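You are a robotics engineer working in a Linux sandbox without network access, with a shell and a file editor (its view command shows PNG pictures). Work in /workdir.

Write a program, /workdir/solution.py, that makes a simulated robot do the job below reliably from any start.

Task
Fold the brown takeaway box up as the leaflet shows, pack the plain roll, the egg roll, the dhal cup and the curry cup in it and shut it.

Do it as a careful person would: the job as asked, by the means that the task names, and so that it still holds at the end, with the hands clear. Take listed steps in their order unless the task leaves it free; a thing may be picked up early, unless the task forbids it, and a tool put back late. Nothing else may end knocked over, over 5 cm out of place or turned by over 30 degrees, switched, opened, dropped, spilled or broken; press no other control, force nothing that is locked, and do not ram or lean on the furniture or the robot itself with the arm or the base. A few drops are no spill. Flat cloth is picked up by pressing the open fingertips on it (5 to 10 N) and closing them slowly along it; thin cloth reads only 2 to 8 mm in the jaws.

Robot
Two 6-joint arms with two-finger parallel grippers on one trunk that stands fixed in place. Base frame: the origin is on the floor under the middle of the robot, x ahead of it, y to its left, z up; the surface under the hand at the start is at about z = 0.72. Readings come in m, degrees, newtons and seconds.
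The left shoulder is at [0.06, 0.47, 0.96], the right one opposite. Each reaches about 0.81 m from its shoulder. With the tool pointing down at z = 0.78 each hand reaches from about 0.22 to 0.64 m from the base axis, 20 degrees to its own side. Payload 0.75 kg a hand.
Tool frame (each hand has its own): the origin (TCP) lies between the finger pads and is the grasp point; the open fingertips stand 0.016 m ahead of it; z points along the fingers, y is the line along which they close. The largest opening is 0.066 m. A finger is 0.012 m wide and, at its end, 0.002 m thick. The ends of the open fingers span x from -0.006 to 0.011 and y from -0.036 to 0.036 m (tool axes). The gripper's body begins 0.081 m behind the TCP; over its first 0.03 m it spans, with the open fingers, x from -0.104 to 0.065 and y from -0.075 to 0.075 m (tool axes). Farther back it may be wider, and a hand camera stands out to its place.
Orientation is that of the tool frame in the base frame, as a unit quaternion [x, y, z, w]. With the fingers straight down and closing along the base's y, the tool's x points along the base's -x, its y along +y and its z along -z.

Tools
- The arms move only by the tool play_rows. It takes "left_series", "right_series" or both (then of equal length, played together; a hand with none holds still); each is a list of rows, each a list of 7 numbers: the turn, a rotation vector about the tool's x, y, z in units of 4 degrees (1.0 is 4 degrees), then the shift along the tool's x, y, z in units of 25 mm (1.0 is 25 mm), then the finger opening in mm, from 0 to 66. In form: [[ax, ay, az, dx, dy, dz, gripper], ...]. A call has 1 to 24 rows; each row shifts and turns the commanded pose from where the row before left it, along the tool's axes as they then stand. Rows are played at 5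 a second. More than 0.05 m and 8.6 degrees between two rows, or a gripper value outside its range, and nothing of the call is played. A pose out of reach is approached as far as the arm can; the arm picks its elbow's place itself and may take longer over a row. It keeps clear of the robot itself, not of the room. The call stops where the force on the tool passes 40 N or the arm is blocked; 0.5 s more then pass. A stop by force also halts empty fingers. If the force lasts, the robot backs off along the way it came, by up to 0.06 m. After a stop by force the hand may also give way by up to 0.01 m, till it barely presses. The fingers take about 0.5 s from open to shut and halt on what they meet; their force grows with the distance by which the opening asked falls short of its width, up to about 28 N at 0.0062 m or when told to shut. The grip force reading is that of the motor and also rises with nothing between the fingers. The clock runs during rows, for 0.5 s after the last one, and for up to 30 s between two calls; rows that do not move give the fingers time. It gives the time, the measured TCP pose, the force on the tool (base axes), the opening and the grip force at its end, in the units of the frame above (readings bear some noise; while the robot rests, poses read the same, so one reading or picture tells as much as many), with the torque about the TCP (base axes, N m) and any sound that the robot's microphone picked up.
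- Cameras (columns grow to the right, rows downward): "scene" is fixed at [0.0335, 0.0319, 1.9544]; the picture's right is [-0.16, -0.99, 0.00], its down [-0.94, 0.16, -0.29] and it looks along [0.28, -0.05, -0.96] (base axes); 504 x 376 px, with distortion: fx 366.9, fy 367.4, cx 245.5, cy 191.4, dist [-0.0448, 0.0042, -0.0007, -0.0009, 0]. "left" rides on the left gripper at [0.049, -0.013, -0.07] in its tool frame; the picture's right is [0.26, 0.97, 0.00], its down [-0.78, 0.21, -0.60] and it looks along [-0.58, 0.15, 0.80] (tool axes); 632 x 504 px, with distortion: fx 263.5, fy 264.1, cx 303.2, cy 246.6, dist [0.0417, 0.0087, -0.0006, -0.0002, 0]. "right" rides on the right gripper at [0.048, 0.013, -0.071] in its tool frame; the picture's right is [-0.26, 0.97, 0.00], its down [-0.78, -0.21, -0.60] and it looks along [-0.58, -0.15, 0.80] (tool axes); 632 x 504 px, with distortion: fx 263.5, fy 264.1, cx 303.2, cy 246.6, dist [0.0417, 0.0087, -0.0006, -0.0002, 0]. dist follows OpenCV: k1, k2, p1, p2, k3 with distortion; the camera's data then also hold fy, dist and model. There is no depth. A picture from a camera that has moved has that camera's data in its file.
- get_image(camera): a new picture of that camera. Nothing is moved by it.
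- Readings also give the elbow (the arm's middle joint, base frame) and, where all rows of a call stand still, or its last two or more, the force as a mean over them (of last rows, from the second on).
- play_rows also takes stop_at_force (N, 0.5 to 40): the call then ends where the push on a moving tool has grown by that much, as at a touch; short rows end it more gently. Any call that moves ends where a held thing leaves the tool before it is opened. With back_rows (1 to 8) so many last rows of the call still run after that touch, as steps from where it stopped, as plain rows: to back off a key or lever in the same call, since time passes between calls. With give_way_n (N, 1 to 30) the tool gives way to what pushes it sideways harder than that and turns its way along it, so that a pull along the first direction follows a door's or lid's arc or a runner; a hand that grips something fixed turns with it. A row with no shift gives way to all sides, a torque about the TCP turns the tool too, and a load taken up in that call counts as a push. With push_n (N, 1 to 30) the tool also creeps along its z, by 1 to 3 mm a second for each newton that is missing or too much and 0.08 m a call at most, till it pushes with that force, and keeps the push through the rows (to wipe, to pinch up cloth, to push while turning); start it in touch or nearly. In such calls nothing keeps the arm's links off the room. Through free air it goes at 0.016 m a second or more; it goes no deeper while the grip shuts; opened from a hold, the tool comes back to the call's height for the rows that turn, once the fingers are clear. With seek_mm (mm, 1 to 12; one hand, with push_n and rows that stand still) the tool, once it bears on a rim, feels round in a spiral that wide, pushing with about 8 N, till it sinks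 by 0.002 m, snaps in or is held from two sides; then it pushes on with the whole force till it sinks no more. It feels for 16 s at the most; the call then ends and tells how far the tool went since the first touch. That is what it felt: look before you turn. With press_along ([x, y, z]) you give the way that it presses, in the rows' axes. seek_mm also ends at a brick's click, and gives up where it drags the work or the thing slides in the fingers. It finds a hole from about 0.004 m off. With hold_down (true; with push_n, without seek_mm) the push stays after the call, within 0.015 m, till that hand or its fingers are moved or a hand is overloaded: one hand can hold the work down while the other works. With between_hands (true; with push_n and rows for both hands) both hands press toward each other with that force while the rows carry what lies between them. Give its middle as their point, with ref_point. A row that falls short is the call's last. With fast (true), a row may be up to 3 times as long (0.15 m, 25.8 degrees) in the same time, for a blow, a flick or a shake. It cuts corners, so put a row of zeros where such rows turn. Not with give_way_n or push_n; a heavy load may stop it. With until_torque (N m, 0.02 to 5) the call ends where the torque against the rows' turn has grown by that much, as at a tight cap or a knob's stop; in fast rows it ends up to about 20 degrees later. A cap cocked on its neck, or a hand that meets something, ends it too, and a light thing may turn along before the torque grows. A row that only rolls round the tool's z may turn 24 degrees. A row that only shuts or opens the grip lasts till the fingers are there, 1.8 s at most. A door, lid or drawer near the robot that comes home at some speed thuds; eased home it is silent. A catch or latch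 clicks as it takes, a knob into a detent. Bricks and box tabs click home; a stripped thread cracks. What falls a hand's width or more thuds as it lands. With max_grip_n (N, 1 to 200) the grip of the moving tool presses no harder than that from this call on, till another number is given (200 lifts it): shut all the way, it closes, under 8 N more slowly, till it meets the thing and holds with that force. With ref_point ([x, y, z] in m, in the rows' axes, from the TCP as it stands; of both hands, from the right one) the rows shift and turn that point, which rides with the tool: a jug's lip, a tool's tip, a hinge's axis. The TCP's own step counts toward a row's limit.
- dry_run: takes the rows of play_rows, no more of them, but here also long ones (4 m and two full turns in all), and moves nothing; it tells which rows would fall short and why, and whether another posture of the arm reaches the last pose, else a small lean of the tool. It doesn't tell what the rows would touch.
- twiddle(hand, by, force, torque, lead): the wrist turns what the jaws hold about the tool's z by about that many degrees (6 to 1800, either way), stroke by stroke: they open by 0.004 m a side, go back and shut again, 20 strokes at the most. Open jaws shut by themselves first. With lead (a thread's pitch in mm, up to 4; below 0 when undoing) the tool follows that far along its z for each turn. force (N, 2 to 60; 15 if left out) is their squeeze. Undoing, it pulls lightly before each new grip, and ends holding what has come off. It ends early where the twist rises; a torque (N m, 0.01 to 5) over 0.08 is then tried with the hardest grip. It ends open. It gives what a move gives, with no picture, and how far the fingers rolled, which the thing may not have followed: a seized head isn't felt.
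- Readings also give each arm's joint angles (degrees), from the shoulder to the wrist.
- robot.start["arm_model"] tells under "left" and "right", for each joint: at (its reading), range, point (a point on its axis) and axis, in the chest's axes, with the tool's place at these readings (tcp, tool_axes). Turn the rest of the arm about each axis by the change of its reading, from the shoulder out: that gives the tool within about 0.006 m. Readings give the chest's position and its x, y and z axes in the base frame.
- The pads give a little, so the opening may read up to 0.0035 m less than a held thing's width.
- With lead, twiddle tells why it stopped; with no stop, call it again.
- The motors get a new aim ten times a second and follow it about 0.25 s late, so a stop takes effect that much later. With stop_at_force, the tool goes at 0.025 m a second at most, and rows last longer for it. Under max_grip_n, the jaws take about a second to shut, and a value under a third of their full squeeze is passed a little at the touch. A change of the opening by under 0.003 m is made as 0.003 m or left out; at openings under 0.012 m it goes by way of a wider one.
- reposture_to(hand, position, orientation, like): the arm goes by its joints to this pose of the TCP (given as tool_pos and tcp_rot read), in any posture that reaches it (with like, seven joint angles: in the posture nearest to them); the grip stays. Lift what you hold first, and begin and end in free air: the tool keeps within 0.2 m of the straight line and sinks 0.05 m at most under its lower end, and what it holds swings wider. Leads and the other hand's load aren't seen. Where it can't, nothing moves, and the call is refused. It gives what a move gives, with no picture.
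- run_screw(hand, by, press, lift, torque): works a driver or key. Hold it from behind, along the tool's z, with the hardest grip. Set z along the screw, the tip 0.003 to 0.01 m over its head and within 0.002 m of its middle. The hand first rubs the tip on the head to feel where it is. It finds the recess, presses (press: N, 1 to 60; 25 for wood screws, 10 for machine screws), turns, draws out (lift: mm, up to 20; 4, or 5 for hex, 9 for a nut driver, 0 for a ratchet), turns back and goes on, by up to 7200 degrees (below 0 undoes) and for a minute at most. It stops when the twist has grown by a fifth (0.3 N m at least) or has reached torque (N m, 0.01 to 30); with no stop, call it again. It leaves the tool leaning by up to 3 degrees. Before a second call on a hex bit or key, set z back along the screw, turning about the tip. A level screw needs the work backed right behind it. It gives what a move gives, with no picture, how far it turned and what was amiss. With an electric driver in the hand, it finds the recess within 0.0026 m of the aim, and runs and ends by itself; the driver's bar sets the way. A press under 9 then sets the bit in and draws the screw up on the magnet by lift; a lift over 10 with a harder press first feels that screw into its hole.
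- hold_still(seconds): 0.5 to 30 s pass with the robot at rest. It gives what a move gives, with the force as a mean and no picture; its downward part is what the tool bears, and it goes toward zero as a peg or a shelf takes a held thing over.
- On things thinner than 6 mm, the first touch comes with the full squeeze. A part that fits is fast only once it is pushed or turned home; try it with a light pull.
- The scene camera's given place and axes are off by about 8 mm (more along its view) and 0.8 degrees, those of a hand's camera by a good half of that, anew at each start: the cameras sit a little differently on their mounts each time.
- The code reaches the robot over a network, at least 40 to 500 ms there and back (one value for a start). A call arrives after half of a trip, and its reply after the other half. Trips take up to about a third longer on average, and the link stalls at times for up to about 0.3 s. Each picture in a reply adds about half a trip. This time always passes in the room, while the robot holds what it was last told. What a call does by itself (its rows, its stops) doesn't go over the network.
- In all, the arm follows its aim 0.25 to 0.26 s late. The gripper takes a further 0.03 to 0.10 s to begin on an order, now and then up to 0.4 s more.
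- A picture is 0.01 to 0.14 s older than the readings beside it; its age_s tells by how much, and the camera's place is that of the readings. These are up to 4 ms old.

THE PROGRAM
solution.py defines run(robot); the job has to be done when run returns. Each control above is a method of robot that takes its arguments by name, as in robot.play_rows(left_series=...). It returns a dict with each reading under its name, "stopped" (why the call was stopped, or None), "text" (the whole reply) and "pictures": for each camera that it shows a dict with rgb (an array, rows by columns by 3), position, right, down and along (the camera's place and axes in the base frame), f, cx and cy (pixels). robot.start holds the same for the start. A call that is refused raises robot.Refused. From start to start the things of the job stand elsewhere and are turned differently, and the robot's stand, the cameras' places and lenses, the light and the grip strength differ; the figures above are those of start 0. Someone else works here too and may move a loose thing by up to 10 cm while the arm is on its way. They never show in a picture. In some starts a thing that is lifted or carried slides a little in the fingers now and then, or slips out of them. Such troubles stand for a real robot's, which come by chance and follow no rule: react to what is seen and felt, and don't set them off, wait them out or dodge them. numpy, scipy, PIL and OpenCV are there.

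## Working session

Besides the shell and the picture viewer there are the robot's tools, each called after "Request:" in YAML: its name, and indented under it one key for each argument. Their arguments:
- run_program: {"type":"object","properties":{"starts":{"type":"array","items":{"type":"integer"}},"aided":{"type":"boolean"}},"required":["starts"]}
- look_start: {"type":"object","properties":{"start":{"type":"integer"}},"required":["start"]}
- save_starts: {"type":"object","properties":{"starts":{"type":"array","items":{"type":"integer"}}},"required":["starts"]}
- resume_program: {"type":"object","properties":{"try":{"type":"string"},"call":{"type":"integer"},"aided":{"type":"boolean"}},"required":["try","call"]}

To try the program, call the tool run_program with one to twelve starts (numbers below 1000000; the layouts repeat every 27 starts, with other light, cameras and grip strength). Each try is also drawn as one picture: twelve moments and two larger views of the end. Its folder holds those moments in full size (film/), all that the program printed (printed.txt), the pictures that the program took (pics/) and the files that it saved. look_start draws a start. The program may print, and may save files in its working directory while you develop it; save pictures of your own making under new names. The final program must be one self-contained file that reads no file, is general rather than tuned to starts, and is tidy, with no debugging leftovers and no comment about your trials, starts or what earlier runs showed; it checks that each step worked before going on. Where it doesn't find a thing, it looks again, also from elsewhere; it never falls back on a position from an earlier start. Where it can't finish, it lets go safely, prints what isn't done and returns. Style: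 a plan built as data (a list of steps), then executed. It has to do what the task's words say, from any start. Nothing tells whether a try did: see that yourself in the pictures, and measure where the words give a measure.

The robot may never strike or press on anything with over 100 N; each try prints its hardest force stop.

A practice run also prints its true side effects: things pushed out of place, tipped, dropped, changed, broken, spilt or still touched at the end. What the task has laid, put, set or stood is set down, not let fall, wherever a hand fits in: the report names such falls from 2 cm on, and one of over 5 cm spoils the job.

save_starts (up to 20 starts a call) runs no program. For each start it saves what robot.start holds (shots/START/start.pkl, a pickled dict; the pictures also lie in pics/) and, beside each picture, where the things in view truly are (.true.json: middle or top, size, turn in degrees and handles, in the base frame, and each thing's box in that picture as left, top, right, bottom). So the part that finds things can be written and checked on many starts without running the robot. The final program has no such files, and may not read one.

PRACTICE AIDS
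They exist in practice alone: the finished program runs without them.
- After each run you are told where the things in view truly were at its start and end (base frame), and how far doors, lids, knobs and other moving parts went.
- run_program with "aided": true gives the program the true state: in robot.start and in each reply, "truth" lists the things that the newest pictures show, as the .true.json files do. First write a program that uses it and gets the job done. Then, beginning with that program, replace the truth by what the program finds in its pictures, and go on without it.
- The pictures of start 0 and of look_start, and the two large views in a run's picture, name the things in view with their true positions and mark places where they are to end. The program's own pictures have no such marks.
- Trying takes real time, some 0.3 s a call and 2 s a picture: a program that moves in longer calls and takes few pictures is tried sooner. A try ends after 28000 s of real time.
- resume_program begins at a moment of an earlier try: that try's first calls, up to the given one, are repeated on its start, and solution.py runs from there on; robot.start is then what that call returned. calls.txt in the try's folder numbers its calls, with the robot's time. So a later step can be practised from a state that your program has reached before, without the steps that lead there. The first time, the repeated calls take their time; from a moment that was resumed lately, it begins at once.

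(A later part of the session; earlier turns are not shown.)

```bash
cd /workdir; cat src/e_world.py src/f_rig.py
```

```text
# ---------------------------------------------------------------- what is believed about the arms and the box

GOOD_MATCH = 0.55
OFFSETS = {"left": slice(0, 6), "right": slice(6, 12), "scene": slice(12, 18)}
BOX, FOLDS, UNKNOWNS = slice(18, 24), slice(24, 24 + len(CREASES)), 24 + len(CREASES)


class Belief:
    """A Kalman filter over the joints' true offsets, the scene camera's, the box's place and its fold angles."""

    def __init__(self):
        self.x = np.zeros(UNKNOWNS)
        joints = np.radians([2.0, 1.0, 1.0, 3.5, 2.5, 3.0])
        self.P = np.diag(np.r_[joints, joints, 0.006, 0.006, 0.01, np.radians([0.7] * 3),
                               0.02, 0.02, 0.001, 0.002, 0.002, 0.1, [0.002] * len(CREASES)] ** 2)
        self.mounts = {}

    def box(self, x=None):
        six = (self.x if x is None else x)[BOX]
        return frame(rotation(UP * six[5]) @ rotation([six[3], six[4], 0]), six[:3] + UP * (TABLE + CARD / 2))

    def angles(self, x=None):
        return dict(zip(CREASES, np.degrees((self.x if x is None else x)[FOLDS])))

    def forget(self, index, value, doubt):
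        self.P[index, :] = self.P[:, index] = 0
        self.x[index], self.P[index, index] = value, doubt ** 2

    def place_box(self, T, shift=0.01, degrees=3.0):
        for k, value, doubt in ((0, T[0, 3], shift), (1, T[1, 3], shift), (5, np.radians(yaw_of(T)), np.radians(degrees))):
            self.forget(BOX.start + k, value, doubt)

    def unsettle(self, shift=0.008, degrees=2.5):
        """The box has been handled: it may have moved, and its bent creases with it."""
        doubts = np.r_[shift, shift, 0, 0, 0, np.radians(degrees), np.where(np.abs(self.x[FOLDS]) > 0.15, 0.05, 0.005)]
        self.P[BOX.start:, BOX.start:] += np.diag(doubts ** 2)

    def loosen(self, hand):
        """The offsets of an arm change a little with its posture."""
        self.P[OFFSETS[hand], OFFSETS[hand]] += np.diag(np.radians([0.1, 0.15, 0.15, 0.15, 0.15, 0.15]) ** 2)

    def expect(self, name, degrees, doubt=10.0):
        self.forget(FOLDS.start + CREASES.index(name), np.radians(degrees), np.radians(doubt))

    def tool(self, hand, q, x=None):
        return links(hand, q + (self.x if x is None else x)[OFFSETS[hand]])[0]

    def eye(self, camera, picture, q, x=None):
        x = self.x if x is None else x
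        if camera == "scene":
            return picture.pose @ nudge(x[OFFSETS[camera]])
        return self.tool(camera, q, x) @ self.mounts[camera]

    def feel(self, hand, q, local, height, doubt=0.0008):
        """Takes in that a point of the tool rests at a known height."""
        def level(x):
            return apply(self.tool(hand, q, x), local)[2]

        J = np.array([(level(self.x + step) - level(self.x)) / 1e-6 for step in np.eye(UNKNOWNS) * 1e-6])
        gain = self.P @ J / (J @ self.P @ J + doubt ** 2)
        self.x, self.P = self.x + gain * (height - level(self.x)), self.P - np.outer(gain, J @ self.P)

    def see_box(self, camera, picture, q, moved, reach=0.0):
        """Fits the box to a picture, after seeking it that far around, and tells whether it fits.

        `moved` gives for creases the angles between which they may have come to rest."""
        sight = Sight(self, camera, picture, q)
        if reach:
            sight.seek(reach)
        unsure = HANGS_ON[EDGE_PANEL][:, [CREASES.index(name) for name in moved]].any(axis=1)
        sight.fit((30, 20, 10, 5), ~unsure)
        for name, span in moved.items():
            sight.scan(name, *span)
        match = sight.fit((10, 6, 3, 3), EDGE_PANEL >= 0)
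        if match > GOOD_MATCH:
            self.x, self.P = sight.x[:UNKNOWNS], np.linalg.inv(sight.certainty)[:UNKNOWNS, :UNKNOWNS]
        return match > GOOD_MATCH


class Sight:
    """The fit of a belief to one picture. Six more unknowns take up the camera's own small error."""

    def __init__(self, belief, camera, picture, q):
        self.belief, self.camera, self.picture, self.q = belief, camera, picture, q
        jitter = np.r_[[0.0007] * 3, [0.002] * 3] * (0.1 if camera == "scene" else 1)
        self.prior = np.diag(np.r_[np.zeros(UNKNOWNS), jitter ** -2.0])
        self.prior[:UNKNOWNS, :UNKNOWNS] = np.linalg.inv(belief.P)
        self.expected = np.r_[belief.x, np.zeros(6)]
        self.x, self.certainty = self.expected.copy(), self.prior

    def view(self, x):
        return inverse(self.belief.eye(self.camera, self.picture, self.q, x) @ nudge(x[UNKNOWNS:])) @ self.belief.box(x)

    def outline(self, x, among):
        return Outline(self.picture, self.view(x), panel_frames(self.belief.angles(x)), among)

    def seek(self, reach):
        """Sets the box where the picture's colours put it."""
        box, eye = self.belief.box(), self.belief.eye(self.camera, self.picture, self.q)
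        marks = box_marks(self.belief.angles(), apply(inverse(box), eye[:3, 3]))
        spread = 180 if self.camera == "scene" else 30
        found, _ = TopView(self.picture, eye, box[:2, 3], reach, 0.005, margin=0.35).find(marks, yaw_of(box) + np.arange(-spread, spread, 5), CARD / 2)
        self.x[BOX.start + np.array([0, 1, 5])] = *found[:2, 3], np.radians(yaw_of(found))

    def scan(self, name, low, high):
        """Sets a crease to the angle at which the edges of what hangs on it show best."""
        k, steps = CREASES.index(name), np.arange(-2.5, 2.6, 0.5)

        def merit(angle):
            self.x[FOLDS.start + k] = angle
            outline = self.outline(self.x, HANGS_ON[EDGE_PANEL, k])
            if len(outline.index) == 0:
                return 0.0
            shown = np.clip(outline.evidence(steps), 0, 1) * (1 - (steps / 5) ** 2)
            return (shown.max(axis=1) - 0.45).sum() - 0.5 * self.prior[FOLDS.start + k, FOLDS.start + k] * (angle - self.expected[FOLDS.start + k]) ** 2

        self.x[FOLDS.start + k] = max(np.radians(np.arange(low, high + 0.1, 1.5)), key=merit)

    def fit(self, reaches, among):
        """Draws the outline onto the edges found within fewer and fewer pixels. Returns the share that matches."""
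        picture, match = self.picture, 0.0
        rigid = np.r_[OFFSETS[self.camera], BOX, UNKNOWNS:UNKNOWNS + 6]
        for reach in reaches:
            outline = self.outline(self.x, among & ((EDGE_PANEL != 0) | (reach < 6)))
            if len(outline.index) < 10:
                return 0.0
            steps = np.arange(-reach, reach + 0.1, 0.5)
            offset, strength = peak(outline.evidence(steps) * np.exp(-0.5 * (steps / reach) ** 2), steps)
            use = strength > 0.4
            if use.sum() < 10:
                return 0.0
            found, across = (outline.at + outline.across * offset[:, None])[use], outline.across[use]
            flat, index = outline.flat[use], outline.index[use]
            scale = max(0.6, reach / 5) * np.where(EDGE_CUT[index], 1, 1.6)
            for _ in range(3):
                x, V, frames = self.x, self.view(self.x), panel_frames(self.belief.angles(self.x))
                points = posed(frames, EDGE_PANEL[index], flat)
                seen = apply(V, points)
                at = picture.project(seen)
                miss = ((at - found) * across).sum(axis=1)
                slope = np.stack([((picture.project(seen + step) - at) * across).sum(axis=1) / 1e-6
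                                  for step in np.eye(3) * 1e-6], axis=1)
                J = np.zeros((len(miss), len(x)))
                for k in rigid:
                    J[:, k] = ((apply(self.view(x + 1e-6 * (np.arange(len(x)) == k)), points) - seen) * slope).sum(axis=1) / 1e-6
                for k, name in enumerate(CREASES):
                    pivot, axis = crease(name)
                    swing = np.cross(frames[name][:3, :3] @ axis, points - apply(frames[name], pivot))
                    J[:, FOLDS.start + k] = (swing @ V[:3, :3].T * slope).sum(axis=1) * HANGS_ON[EDGE_PANEL[index], k]
                weight = 1 / (scale ** 2 + miss ** 2) / 4
                self.certainty = J.T @ (J * weight[:, None]) + self.prior
                self.x = x - np.linalg.solve(self.certainty, J.T @ (weight * miss) + self.prior @ (x - self.expected))
            match = float((np.abs(miss) < 2.5 * scale).sum() / len(outline.index))
        return match


# ---------------------------------------------------------------- moving and looking

FRICTION = np.radians([0.35, 0.75, 0.43, 0.18, 0.18, 0.34])  # how far each joint trails its command
STIFFNESS = np.array([90.0, 300.0, 220.0, 30.0, 75.0, 15.0])  # N m per radian
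OPEN = 0.066


class Trouble(Exception):
    """A step did not go as it should."""


class Stopped(Trouble):
    """The robot ended a move by itself."""


def line(A, B, step=0.03, degrees=7.0):
    """Frames from A (left out) to B."""
    six = gap(A, B)
    count = int(max(np.linalg.norm(six[:3]) / step, np.degrees(np.linalg.norm(six[3:])) / degrees)) + 1
    return [A @ nudge(six * (k + 1) / count) for k in range(count)]


def row_of(why):
    """The row in which a call was stopped."""
    found = re.search(r"row (\d+)", why)
    return int(found.group(1)) if found else 24


def tip_at(R, point, local=TIP):
    """The tool's frame with these axes that puts a point of the tool on the given one."""
    return frame(R, np.asarray(point, float) - R @ local)


def raised(T, height):
    return frame(p=UP * height) @ T


def pointing(way, elevation):
    """Tool axes that point along a level way and this steeply down, with the camera underneath."""
    return tool_axes(way * np.cos(np.radians(elevation)) - UP * np.sin(np.radians(elevation)), np.cross(UP, way))


class Rig:
    """The robot, moved by where its tools truly are to be."""

    def __init__(self, robot):
        self.robot, self.reading, self.belief = robot, robot.start, Belief()
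        self.opening = {hand: robot.start[hand + "_width"] for hand in HANDS}
        self.aim, self.sent, self.heading, self.sag = {}, {}, {}, {}
        self.food, self.edge, self.clicks = {}, 0.0, 0
        for hand in HANDS:
            self.take_stock(hand)

    def take_stock(self, hand):
        self.aim[hand], self.heading[hand], self.sag[hand] = self.joints(hand), np.zeros(6), np.radians([0, 0.4, -0.3, 0, 0, 0])
        self.sent[hand] = links(hand, self.joints(hand))[0]

    def joints(self, hand):
        return joints_of(self.reading, hand)

    def width(self, hand):
        return self.reading[hand + "_width"]

    def force(self, hand):
        return np.array(self.reading[hand + "_force"])

    def tool(self, hand):
        return self.belief.tool(hand, self.joints(hand))

    def aimed(self, hand):
        return self.belief.tool(hand, self.aim[hand])

    def solve(self, hand, poses, near=None):
        """Joint readings along these true poses, or None where one is out of reach."""
        offset = self.belief.x[OFFSETS[hand]]
        path = [self.aim[hand] if near is None else near]
        for T in poses:
            q = solve_joints(hand, T, path[-1] + offset)
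            if q is None or joint_room(q - offset) < 1.5:
                return None
            path.append(q - offset)
        return path[1:]

    def course(self, hand, poses, opening=None, force=(0, 0, 0), at=TIP):
        """Stations through true poses, bearing on the point `at` of the tool with the force."""
        path = self.solve(hand, poses)
        if path is None:
            raise Trouble(f"the {hand} hand does not reach there")
        forces = np.broadcast_to(force, (len(poses), 3))
        return self.stations(hand, path, opening, [np.r_[F, np.cross(T[:3, :3] @ at, F)] for T, F in zip(poses, forces)])

    def stations(self, hand, path, opening=None, wrenches=None):
        """For each set of joint angles: these, the way the joints move, the pose to command and the opening."""
        openings = np.broadcast_to(self.opening[hand] if opening is None else opening, len(path))
        stations, last, heading = [], self.aim[hand], self.heading[hand]
        for k, q in enumerate(path):
            heading, last = np.clip(heading + (q - last) / np.radians(0.1), -1, 1), q
            give = 0 if wrenches is None else jacobian(hand, q).T @ wrenches[k] / STIFFNESS
            stations.append((q, heading, links(hand, q - self.sag[hand] + FRICTION * heading + give)[0], openings[k]))
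        return stations

    def drive(self, courses, carrying=False, **options):
        """Plays equally long lists of stations, one list for each hand that moves."""
        done, total, slips = 0, len(next(iter(courses.values()))), 0
        while done < total:
            rows, owners, sent = {hand: [] for hand in courses}, [], dict(self.sent)
            for k in range(done, total):
                count = max(len(line(sent[hand], course[k][2], 0.048, 8.4)) for hand, course in courses.items())
                if owners and len(owners) + count > 24:
                    break
                for hand, course in courses.items():
                    start, whole = sent[hand], gap(sent[hand], course[k][2])
                    for T in (start @ nudge(whole * (n + 1) / count) for n in range(count)):
                        six, sent[hand] = gap(sent[hand], T), T
                        rows[hand].append([*map(float, np.r_[np.degrees(six[3:]) / 4, six[:3] / 0.025, np.clip(course[k][3], 0, OPEN) * 1000])])
                owners += [k] * count
            self.reading = self.robot.play_rows(**{hand + "_series": rows[hand] for hand in courses}, **options)
            self.clicks += self.reading["text"].count("click")
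            why = self.reading["stopped"] or "".join(re.findall(r"out of reach.*", self.reading["text"]))
            if why:
                done, slips = owners[min(row_of(why), len(owners)) - 1], slips + 1
                for hand, course in courses.items():
                    self.take_stock(hand)
                    self.opening[hand] = course[done][3]
                if carrying or slips > 4 or "left the tool" not in why:
                    raise Stopped(f"a move was stopped: {why}")
            else:
                done = owners[-1] + 1
                for hand, course in courses.items():
                    self.aim[hand], self.heading[hand], self.sent[hand], self.opening[hand] = course[done - 1]

    def play(self, hand, poses, opening=None, force=(0, 0, 0), at=TIP, **options):
        self.drive({hand: self.course(hand, poses, opening, force, at)}, **options)

    def follow(self, hand, path, opening=None, **options):
        self.drive({hand: self.stations(hand, path, opening)}, **options)

    def miss(self, hand):
        """How far the fingertips stand off their aim."""
        return apply(self.tool(hand), TIP) - apply(self.aimed(hand), TIP)

    def trim(self, hand):
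        """Learns from a move through free air how far the joints come to rest off their aim."""
        error = 0.75 * np.clip(self.joints(hand) - self.aim[hand], -0.02, 0.02)
        self.aim[hand], self.sag[hand] = self.aim[hand] + error, self.sag[hand] + error

    def go(self, hand, T, opening=None, step=0.03, degrees=7.0, **options):
        self.play(hand, line(self.aimed(hand), T, step, degrees), opening, **options)

    def grip(self, hand, opening, rows=3, **options):
        self.play(hand, [self.aimed(hand)] * rows, opening, **options)

    def wait(self, seconds):
        self.reading = self.robot.hold_still(seconds=seconds)

    def swing(self, hand, q, opening=None):
        """Goes by the joints."""
        count = int(np.abs(q - self.aim[hand]).max() / np.radians(6.5)) + 1
        self.follow(hand, list(np.linspace(self.aim[hand], q, count + 1)[1:]), opening)

    def posture(self, hand, poses):
        """The joints at the first of these poses from which all are reached with most room, and that room."""
        best, poses = (None, -1.0), poses[:1] + [T for A, B in zip(poses, poses[1:]) for T in line(A, B, 0.06, 12.0)]
        for roll in (-2.0, 2.0):
            path = self.solve(hand, poses, np.array([0, 0, np.pi / 2, 0, np.pi / 2, roll]))
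            if path is not None and np.abs(np.diff(path, axis=0)).max(initial=0) < 0.8:
                best = max(best, (path[0], min(map(joint_room, path))), key=lambda option: option[1])
        return best

    def choose(self, hand, options, poses):
        """Of options in falling order of liking, the first whose poses leave the joints good room, else the roomiest."""
        best = (None, 0.0)
        for option in options:
            room = self.posture(hand, poses(option))[1]
            if room > 10:
                return option
            best = max(best, (option, room), key=lambda pair: pair[1])
        if best[0] is None:
            raise Trouble(f"the {hand} hand does not reach there")
        return best[0]

    def travel(self, hand, T, opening=None, clear=0.13, **options):
        """Goes up, over and down to a pose; the fingertips pass this high over the table."""
        def above(T):
            return raised(T, max(0.0, TABLE + clear - apply(T, TIP)[2]))

        q, _ = self.posture(hand, [above(T), T])
        if q is None:
            raise Trouble(f"the {hand} hand does not reach there")
        up = self.solve(hand, line(self.aimed(hand), above(self.aimed(hand))))
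        start = up[-1] if up else self.aim[hand]
        count = int(np.abs(q - start).max() / np.radians(6.5)) + 1
        over = self.solve(hand, [above(self.belief.tool(hand, p)) for p in np.linspace(start, q, count + 1)[1:]], start)
        over = over or list(np.linspace(start, q, count + 1)[1:])
        path = (up or []) + over + self.solve(hand, line(above(T), T), q)
        openings = np.full(len(path), self.opening[hand] if opening is None else opening)
        openings[:len(up or [])] = self.opening[hand]
        self.follow(hand, path, openings, **options)
        self.trim(hand)
        self.belief.loosen(hand)

    def park(self, hand):
        """Takes a hand to its own side, out of the scene camera's way."""
        place = tip_at(pointing(X_AXIS, 90), (0.33, np.sign(SHOULDERS[hand][1]) * 0.58, TABLE + 0.26))
        if np.linalg.norm(gap(self.aimed(hand), place)[:3]) > 0.06:
            self.travel(hand, place, OPEN, 0.24)

    def view(self, hand, target, options):
        """Turns a hand's camera on a point; the options are level ways to look, elevations of the tool and distances."""
        def pose(option):
            way, elevation, distance = option
            return tip_at(pointing(unit(way), elevation), target, self.belief.mounts[hand][:3, 3] + distance * unit([-0.36, 0, 0.93]))

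        self.travel(hand, pose(self.choose(hand, options, lambda option: [pose(option)])), OPEN, 0.16)

    def picture(self, camera):
        picture = Picture(self.robot.get_image(camera=camera)["pictures"][camera])
        if camera in self.belief.mounts:
            picture.hide(finger_mask(picture, self.belief.mounts[camera], self.width(camera)))
        return picture

    def posture_for(self, camera):
        return None if camera == "scene" else self.joints(camera)

    def eye(self, camera, picture):
        return self.belief.eye(camera, picture, self.posture_for(camera))

    def look(self, camera, moved=None, picture=None, reach=0.0):
        """Fits the box to a picture; `moved` gives the angles at which creases that were just worked should rest."""
        spans = {name: (-4, min(angle + 35, 125)) for name, angle in (moved or {}).items()}
        for name in spans:
            self.belief.expect(name, moved[name], 20)
        picture, q = picture or self.picture(camera), self.posture_for(camera)
        if not (self.belief.see_box(camera, picture, q, spans, reach) or self.belief.see_box(camera, picture, q, spans, 0.04)):
            raise Trouble("the box does not show as it should")

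    def review(self, moved=None, camera="left"):
        """Looks at the box after handling it."""
        self.belief.unsettle()
        self.look(camera, moved)
```

```bash
cd /workdir; cat src/g_folds.py
```

```text
# ---------------------------------------------------------------- folding with one hand

# One finger holds the blank down beside a crease while the other draws the flap toward it.
HAND = "left"
SPLAY = 0.087  # the fingers' inner faces part by this much for each length toward the palm
KEPT, LOST = 0.62, 9.0  # a crease that was held at an angle comes to rest at KEPT * (angle - LOST)
PRESS = 26.0
DOUBLE_WALL = (WALL, 0.0067, 0.05)  # widths of the front wall, the wall top and the inner wall
LOCKED = {"front wall": 90, "wall top": 80, "inner wall": 100, "right side": 89, "left side": 89,
          "right front ear": 92, "left front ear": 92}
FLAPS = {"right side": (WALL, 0.0), "left side": (WALL, 0.0), "right lid wing": (0.045, 0.015),
         "left lid wing": (0.045, -0.015), "lid flap": (0.0444, 0.0)}


def hinge(rig, name):
    """A crease's frame: x out over the flat flap, y along the crease, z up from the panel that bears it."""
    point, axis = crease(name)
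    bearer = panel_frames(rig.belief.angles())[PANELS[name][0]]
    return rig.belief.box() @ bearer @ frame(np.c_[np.cross(UP, axis), -axis, UP], point)


def finger(side, opening):
    """A fingertip in the tool's frame."""
    return TIP + Y_AXIS * side * opening / 2


class Straddle:
    """The hand astride a flap's crease. Places are those of the inner fingertip, leans are inward."""

    def __init__(self, rig, name):
        self.rig, self.name, self.stops = rig, name, 0
        self.locate()

        def poses(option):
            self.pitch, self.side = option
            return [self.pose(0, 0, 0.08, OPEN)] + [self.pose(lean, 0, 0, OPEN) for lean in range(0, 61, 5)]

        self.pitch, self.side = rig.choose(HAND, [(pitch, side) for pitch in (0, 10, -10, 20, -20) for side in (1, -1)], poses)

    def locate(self):
        self.G = hinge(self.rig, self.name) @ frame(p=Y_AXIS * FLAPS[self.name][1])

    def tip(self, opening):
        """The lowest point of the inner fingertip."""
        return finger(-self.side, opening) - X_AXIS * 0.005 * np.sign(self.pitch) * self.side

    def pose(self, lean, x, height, opening):
        axes = turn(-Y_AXIS, lean) @ turn(X_AXIS, self.pitch) @ tool_axes(-UP, self.side * X_AXIS)
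        return self.G @ tip_at(axes, (x, 0, CARD / 2 + height), self.tip(opening))

    def land(self, lean, x, opening):
        rig = self.rig
        down = [self.pose(lean, x, height, opening) for height in (0.018, 0.012, 0.009, 0.005, 0.002, 0.0005, 0, 0, 0)]
        rig.play(HAND, line(rig.aimed(HAND), down[0], 0.014) + down[1:3], opening)
        rig.trim(HAND)
        rig.play(HAND, down[3:], opening, np.outer([0, 0, 0, 6, 15, 15], -UP), self.tip(0.052))
        lever = np.linalg.norm((rig.tool(HAND)[:3, 3] - SHOULDERS[HAND])[:2])
        self.surplus = rig.force(HAND)[2] - 17 + 3 * self.stops + np.interp(lever, [0.26, 0.38], [4, 0])  # friction reads more near the shoulder
        self.touch = rig.joints(HAND), self.tip(rig.width(HAND))

    def work(self, stations, asked=None, press=PRESS, pull=0.0, **options):
        """Goes through (lean, place, opening) with the inner fingertip pressed down and pulled inward."""
        poses = [self.pose(lean, x, 0, opening) for lean, x, opening in stations]
        openings = [opening for _, _, opening in stations]
        self.rig.play(HAND, poses, openings if asked is None else asked, np.multiply.outer(np.subtract(press, self.surplus), -UP) - pull * self.G[:3, 0],
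                      self.tip(min(openings[-1], 0.052)), **options)

    def leave(self, lean, x, opening, height=0.06):
        T = self.pose(lean, x, 0.002, opening)
        self.rig.play(HAND, [T] + line(T, self.pose(0, x, height, opening), 0.014), opening)
        self.rig.belief.feel(HAND, *self.touch, TABLE + CARD)

    def escape(self):
        """After a stop: rights the hand where it stands, opens it and lifts it off."""
        rig, self.stops = self.rig, self.stops + 1
        opening = rig.width(HAND)
        x, _, height = apply(inverse(self.G) @ rig.tool(HAND), self.tip(opening))
        rig.go(HAND, self.pose(10, x, height, opening), min(opening + 0.006, OPEN))
        rig.play(HAND, [self.pose(10, x, height, g) for g in np.linspace(opening, OPEN, 4)], np.linspace(opening, OPEN, 4))
        rig.go(HAND, self.pose(0, x, 0.07, OPEN), step=0.014)


def stroke(hand, lean):
    """Lifts a flat flap by its edge, held between the crease and the outer finger. Returns where it should rest."""
    rig, name = hand.rig, hand.name
    span = underside(name, flap_angle(rig, name))[-1, 0]
    opening = min(OPEN, span + 0.013)
    inside = 0.35 * (opening - span)
    hand.land(-2, -inside, opening)
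    hand.work([(-2.5, -inside, span + inside)] * 6, [opening] + [span - 0.01] * 5, pull=3, max_grip_n=13)
    held = rig.width(HAND)
    x = span - held
    leans = np.linspace(0, lean, int(lean / 4.5) + 2)
    leans = np.r_[leans, [lean] * 4]
    hand.work([(t, x, held) for t in leans], span - 0.013, np.interp(leans, [15, 40], [28, 22]), pull=7)
    back = max(0.0, 0.6 * lean - 10)
    leans = np.linspace(lean, back, int((lean - back) / 7) + 2)[1:]
    hand.work([(t, x, held) for t in leans] + [(back, x, OPEN)] * 2, [span - 0.013] * len(leans) + [OPEN] * 2, 24, pull=7)
    hand.leave(back, x - 0.002, OPEN)
    return max(flap_angle(rig, name) + lean / 4, lean / 2)


def flap_angle(rig, name):
    return rig.belief.angles()[name]


def section(widths, angles, offset=0.0):
    """Points (out, up) along panels that hang one on another, that far under their middle; up counts from the blank's top."""
    points, start = [], np.array([0.0, -CARD / 2])
    for width, a in zip(widths, np.radians(np.cumsum(angles))):
        way = np.array([np.cos(a), np.sin(a)])
        points += [start + way * s + offset * np.array([way[1], -way[0]]) for s in np.linspace(0, width, 30)]
        start = start + way * width
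    return np.array(points)


def underside(name, angle):
    return section([FLAPS[name][0]], [angle], CARD / 2)


def jaw_opening(points, lean, inside):
    """The opening at which the outer finger meets these points, the inner one standing that far inside the crease."""
    t, points = np.radians(lean), points + (inside, 0)
    across, up = points @ (np.cos(t), np.sin(t)), points @ (-np.sin(t), np.cos(t))
    return float(np.max((across - SPLAY * up)[up >= min(0, up.max())]))


def draw(hand, angle, dwell):
    """Draws a raised flap over toward the inner finger and holds it there a while. Returns where it should rest."""
    rig, name = hand.rig, hand.name
    width = FLAPS[name][0]
    start = flap_angle(rig, name)
    free = OPEN - 0.004 - underside(name, start)[-1, 0]
    inside, lean = (min(free, 0.85 * width), 42) if angle > 130 else (0.005, angle - 88)
    opening = min(OPEN, jaw_opening(underside(name, start), 0, inside) + 0.009)
    hand.land(0, -inside, opening)
    angles = np.linspace(start, angle, 14)
    leans = np.interp(angles, [max(start, 60), 125 if angle > 130 else angle], [0, lean])
    stations = [(t, -inside, max(jaw_opening(underside(name, a), t, inside), CARD)) for a, t in zip(angles, leans)]
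    stations += stations[-1:] * 2
    press = 23 if angle > 130 else np.interp(np.r_[angles, angle, angle], [50, 100], [23, 14])
    hand.work(stations, [max(g - 0.002, 0) for _, _, g in stations], press, max_grip_n=22)
    rig.wait(dwell)
    back = [(t, -inside, jaw_opening(underside(name, a), t, inside) + 0.004)
            for a, t in zip(np.linspace(angle, KEPT * (angle - LOST) - 8, 8), np.linspace(lean, 0, 8))]
    back = [(t, x, min(max(g, 0.008), OPEN)) for t, x, g in back]
    hand.work(back, press=np.linspace(18, 8, 8))
    hand.leave(*back[-1], 0.075)
    return KEPT * (angle - LOST)


def fold_flap(rig, name, goal):
    """Works a side, a lid wing or the lid flap until it rests at the goal's angle."""
    if flap_angle(rig, name) > goal - 4:
        return
    hand, primed, held = Straddle(rig, name), False, 0.0
    rig.travel(HAND, hand.pose(0, -0.008, 0.075, OPEN), OPEN, 0.11)
    rig.look(HAND)
    for _ in range(12):
        angle = flap_angle(rig, name)
        if angle > goal - 4:
            return
        hand.locate()
        try:
            if angle < 13 and not primed:
                rest, primed = stroke(hand, 13), True
            elif angle < 36:
                rest, primed = stroke(hand, 55 if angle < 15 else 45), False
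            elif angle < 55:
                rest = draw(hand, min(118, goal / KEPT + LOST + 2), 4)
            else:
                held = min(held + (goal - angle) / KEPT, 165) if held else goal / KEPT + LOST - 3
                rest = draw(hand, held, 6)
        except Stopped:
            hand.escape()
            rest = angle + 20
        rig.review({name: rest})
    raise Trouble(f"the {name} does not stay up")


# An ear stands upright beside its side: x along the ear as it lies in line, y inward, z up.
def corner(rig, name):
    x = HALF_WIDTH * (1 if name.startswith("right") else -1)
    y = 0.0782 * (1 if "back" in name else -1)
    return rig.belief.box(), np.array([x, y, CARD / 2]), np.sign(y) * Y_AXIS, -np.sign(x) * X_AXIS


def ear_stations(rig, name, angle, side, lean):
    """Poses and openings that draw an ear round to the angle."""
    box, origin, along, inward = corner(rig, name)
    start = rig.belief.angles()[name]

    def ear(a):
        a = np.radians(a)
        return along * np.cos(a) + inward * np.sin(a), along * np.sin(a) - inward * np.cos(a)

    way, outer = ear(angle)
    far = np.interp(angle, [130, 150], [0.042, 0.049])
    pin = origin + far * way - 0.002 * outer
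    poses, openings = [], []
    for a in np.linspace(start, angle, 12):
        way, outer = ear(a)
        reach = origin + np.interp(a, [start, angle], [0.028, far]) * way + 0.002 * outer - pin
        across = unit(reach)
        slant = np.arccos(np.clip(across @ outer, -1, 1))
        openings.append(np.linalg.norm(reach) + max(0.005 * np.tan(slant), 0.019 * np.tan(slant) - 0.004) - 0.001)
        poses.append(lambda opening, height=0.0, across=across: box @ tip_at(
            turn(np.cross(across, UP), lean) @ tool_axes(-UP, side * across), pin + UP * height, finger(-side, opening)))
    return poses, np.minimum(openings, OPEN)


def draw_ear(rig, name, angle, dwell):
    def merit(style):
        poses, openings = ear_stations(rig, name, angle, *style)
        q, room = rig.posture(HAND, [poses[0](OPEN, 0.08)] + [pose(g) for pose, g in zip(poses, openings)])
        last, (box, origin, _, _) = poses[-1](0), corner(rig, name)
        slim = last[:3, 0] @ (last[:3, 3] - apply(box, origin)) < 0
        return -100 if q is None else 3 * min(room, 12) + min(room, 25) + 30 * slim - 2 * abs(style[1] - 2.5)

    side, lean = max([(side, lean) for side in (1, -1) for lean in (2.5, 6, 10)], key=merit)
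    rig.travel(HAND, ear_stations(rig, name, angle, side, lean)[0][0](OPEN, 0.075), OPEN, 0.085)
    rig.look(HAND)
    poses, openings = ear_stations(rig, name, angle, side, lean)
    rig.play(HAND, [poses[0](OPEN, height) for height in (0.06, 0.045, 0.03, 0.018, 0.01, 0.005, 0.002)], OPEN)
    path = [poses[0](OPEN)] * 2 + [pose(g) for pose, g in zip(poses, openings)]
    rig.play(HAND, path + path[-1:], np.r_[OPEN, OPEN, openings[:-1], 0, 0], -16 * UP, finger(-side, 0.02), max_grip_n=12)
    rig.wait(dwell)
    back = [(poses[k], min(openings[k] + 0.008, OPEN)) for k in range(10, 4, -1)]
    rig.play(HAND, [pose(g) for pose, g in back], [g for _, g in back], np.outer(np.linspace(12, 4, 6), -UP))
    pose, g = back[-1]
    rig.play(HAND, [pose(g, height) for height in (0.003, 0.012, 0.03, 0.055, 0.08)], g)
    wall = PANELS[name][0]
    rig.belief.expect(wall, flap_angle(rig, wall), 10)
    rig.review({wall: flap_angle(rig, wall), name: KEPT * (angle - LOST) - 8})


def fold_ear(rig, name):
    """Works an ear until it rests across the floor."""
    held = 149
    for _ in range(7):
        angle = flap_angle(rig, name)
        if angle > (81 if "front" in name else 78):
            return
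        if angle < 58:
            draw_ear(rig, name, min(132, angle + 88), 6 if angle > 20 else 2)
        else:
            held = min(held + 4, 160)
            draw_ear(rig, name, held, 8)
    raise Trouble(f"the {name} does not stay in")


def tilt_box(rig, degrees=76.0):
    """Takes the box by a back ear and tips it forward, so that the table bends the front wall's crease."""
    name = "left back ear"

    def grasp(height, lean=None):
        ear = rig.belief.box() @ panel_frames(rig.belief.angles())[name]
        along = turn(ear[:3, 2], lean or pitch) @ ear[:3, 0]
        axes = tool_axes(along, ear[:3, 2])
        axes = axes if axes[:, 0] @ ear[:3, 1] < 0 else axes @ turn(UP, 180)
        return frame(p=-along * height) @ tip_at(axes, apply(ear, (-0.1015, 0.0782 + 0.038, 0)))

    def tipped(a, lean=None):
        box = rig.belief.box()
        return about(apply(box, (0, -HALF_DEPTH, -CARD / 2)), box[:3, 0], a) @ grasp(0.0, lean)

    pitch = rig.choose(HAND, (15, 20), lambda lean: [grasp(0.075, lean)] + [tipped(a, lean) for a in np.linspace(0, degrees, 8)])
    rig.travel(HAND, grasp(0.075), 0.03, 0.085)
    rig.look(HAND)
    rig.play(HAND, line(rig.aimed(HAND), grasp(0.055), 0.01) + [grasp(height) for height in (0.04, 0.025, 0.015)], 0.03)
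    rig.trim(HAND)
    rig.play(HAND, [grasp(0.005)] + [grasp(0.0)] * 5, [0.03] * 2 + [0] * 4, max_grip_n=200)
    rig.play(HAND, [tipped(a) for a in np.arange(0, degrees + 1, 4)], 0)
    rig.wait(10)
    back = np.arange(degrees, -1, -4)
    rig.play(HAND, [tipped(a) for a in back] + [grasp(0.0)] * 3, [0] * len(back) + [0.03] * 3)
    rig.play(HAND, [grasp(height) for height in (0.01, 0.025, 0.045, 0.065, 0.085)], 0.03)
    rig.review({"left side": 84, "front wall": 38})
    if flap_angle(rig, "front wall") < 28:
        raise Trouble("the front wall does not stay up")


class Chain:
    """The hand at the front wall, the wall top and the inner wall. Points are (out, up) from the wall's crease."""

    def __init__(self, rig, shift=0.0):
        self.rig, self.G = rig, hinge(rig, "front wall") @ frame(p=Y_AXIS * shift)

    def angles(self):
        return np.array([self.rig.belief.angles()[name] for name in ("front wall", "wall top", "inner wall")])

    @staticmethod
    def point(angles, back, outward=0.0):
        """The point that far from the free edge and that far outward of the card's middle."""
        turns = np.radians(np.cumsum(angles))
        lengths = np.clip(sum(DOUBLE_WALL) - back - np.r_[0, np.cumsum(DOUBLE_WALL)[:2]], 0, DOUBLE_WALL)
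        a = turns[np.flatnonzero(lengths)[-1]]
        return np.array([lengths @ np.cos(turns) + outward * np.sin(a), lengths @ np.sin(turns) - outward * np.cos(a)])

    def pose(self, lean, point, which, opening):
        """The inner (1), the outer (-1) or both (0) fingertips at a point."""
        axes = turn(-Y_AXIS, lean) @ tool_axes(-UP, -X_AXIS)
        return self.G @ tip_at(axes, (point[0], 0, point[1]), finger(which, opening))

    def work(self, stations, asked=None, force=(0, 0), **options):
        force = np.broadcast_to(force, (len(stations), 2)) @ self.G[:3, [0, 2]].T
        self.rig.play(HAND, [self.pose(*station) for station in stations],
                      [station[3] for station in stations] if asked is None else asked, force, **options)


def back_off(lean, point, length):
    return point + length * np.array([-np.sin(np.radians(lean)), np.cos(np.radians(lean))])


def roll_over(rig):
    """The right hand sweeps the front panels up and over the ears; the left pins the floor, then squeezes them home."""
    depth, line_x, clicks = 0.019, -0.055, rig.clicks

    def sweeper(angles, outward=0.005, axes=None):
        hand = Chain(rig, line_x)
        u, z = hand.point(angles, depth, outward)
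        return tip_at(chosen if axes is None else axes, apply(hand.G, (u, 0, z)))

    start = Chain(rig).angles()
    ways = [turn(UP, slant) @ rig.belief.box()[:3, 1] for slant in (0, -15, 15, -30, 30)]
    chosen = rig.choose("right", [pointing(way, elevation) for elevation in (45, 50, 40, 55, 35) for way in ways],
                        lambda axes: [sweeper(start, 0.02, axes) @ frame(p=-UP * 0.06)] + [sweeper(angles, 0.005, axes) for angles in (start, (90, 0, 0), (90, 50, 0), (90, 90, 25))])
    ready = sweeper(start, 0.02)
    view = tip_at(pointing(unit(chosen[:, 2] * (1, 1, 0)), 70), ready[:3, 3] + UP * 0.09 - rig.belief.box()[:3, 1] * 0.06)
    pin = Chain(rig, line_x)
    rig.travel(HAND, pin.pose(20, (-0.09, 0.08), 0, 0), 0, 0.1)
    rig.look(HAND)
    rig.travel("right", view, 0, 0.15)
    rig.look("right")
    rig.go("right", raised(ready, 0.04) @ frame(p=-UP * 0.05))
    rig.trim("right")
    rig.look("right")
    pin = Chain(rig, line_x)
    pin.work([(20, (-0.09, CARD / 2 + height), 0, 0) for height in (0.06, 0.04, 0.025, 0.012, 0.006, 0.002, 0, 0, 0)],
             force=np.outer([0] * 6 + [0.4, 1, 1], (0, -PRESS)))
    ready = sweeper(start, 0.02)
    rig.go("right", ready @ frame(p=-UP * 0.04))
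    rig.go("right", ready, step=0.012)
    rig.trim("right")

    def sweep(path, normal, along=0.0):
        a = np.radians(np.sum(path, axis=1))
        force = (np.c_[-np.sin(a), np.cos(a)] * np.c_[normal * np.ones(len(a))] + np.c_[np.cos(a), np.sin(a)] * along) @ pin.G[:3, [0, 2]].T
        rig.play("right", [sweeper(angles) for angles in path], 0, force)

    sweep(np.linspace(start, (90, 0, 0), 12), 4)
    sweep(np.linspace((90, 0, 0), (90, 45, 0), 8), 8)
    sweep(np.linspace((90, 50, 0), (90, 90, 6), 9), 6, 2)
    pin.work([(20, (-0.09, height), 0, 0) for height in (0.002, 0.004, 0.02, 0.045, 0.07)])
    hand = Chain(rig, 0.03)

    def spot(slope):
        top = np.interp(slope, [0, 90], [64, 80])
        return hand.point((90, top, 90 + slope - top), 0.026, CARD / 2)

    rig.go(HAND, hand.pose(42, spot(8) + (-0.012, 0.03), 1, 0.03), 0.03)
    hand.work([(42, spot(8) + (0, height), 1, 0.03) for height in (0.02, 0.012)])
    rig.trim(HAND)
    hand.work([(42, spot(8) + (0, height), 1, 0.03) for height in (0.006, 0.002, 0, 0, 0)],
              force=np.outer([0, 0, 0.5, 1, 1], (-1, -6)))
    rig.go("right", raised(rig.aimed("right"), 0.015) @ frame(p=-UP * 0.02), step=0.008)
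    rig.go("right", raised(rig.aimed("right"), 0.06) @ frame(p=-UP * 0.13))
    hand.work([(t, spot(10), 1, 0.056) for t in np.linspace(42, -4, 10)], force=(-1.5, -9))

    def astride(*stations):
        return [(lean, (0.001, height / 1000), -1, opening / 1000) for opening, height, lean in stations]

    hand.work([(-3, (-0.04, 0.046), 1, 0.053), (-2, (-0.044, 0.042), 1, 0.05)] + astride((47, 37, 0), (44, 31, 0), (41, 25, 2), (38, 21, 4)),
              force=(0, -5), max_grip_n=200)
    hand.work(astride((34.5, 18, 5), (31, 16, 6), (29, 14, 6), (29, 12, 6), (29, 10, 6)), force=(0, -2))
    hand.work(astride((25, 10, 6), (21, 10, 5), (18, 10, 4), (14, 10, 2), (11, 10, 0), (9, 10, -1)), [0.024, 0.018, 0.012, 0, 0, 0])
    hand.work(astride((9, 9, 2), (9, 7, 5), (9, 4, 5), (9, 3, 5)), 0, force=np.outer([4, 12, 22, 22], (0, -1)))
    hand.work(astride((9, 6, 2), (9, 8, 0), (9, 8, 0)), [0, 0.03, 0.03])
    hand.work([(0, (-0.0033, height), 0, 0.04) for height in (0.02, 0.04, 0.06, 0.08, 0.1)])
    if rig.clicks == clicks:
        raise Trouble("the tabs did not click")
    for name, angle in LOCKED.items():
        rig.belief.expect(name, angle, 1.5)
    rig.review()
    rig.park("right")
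```

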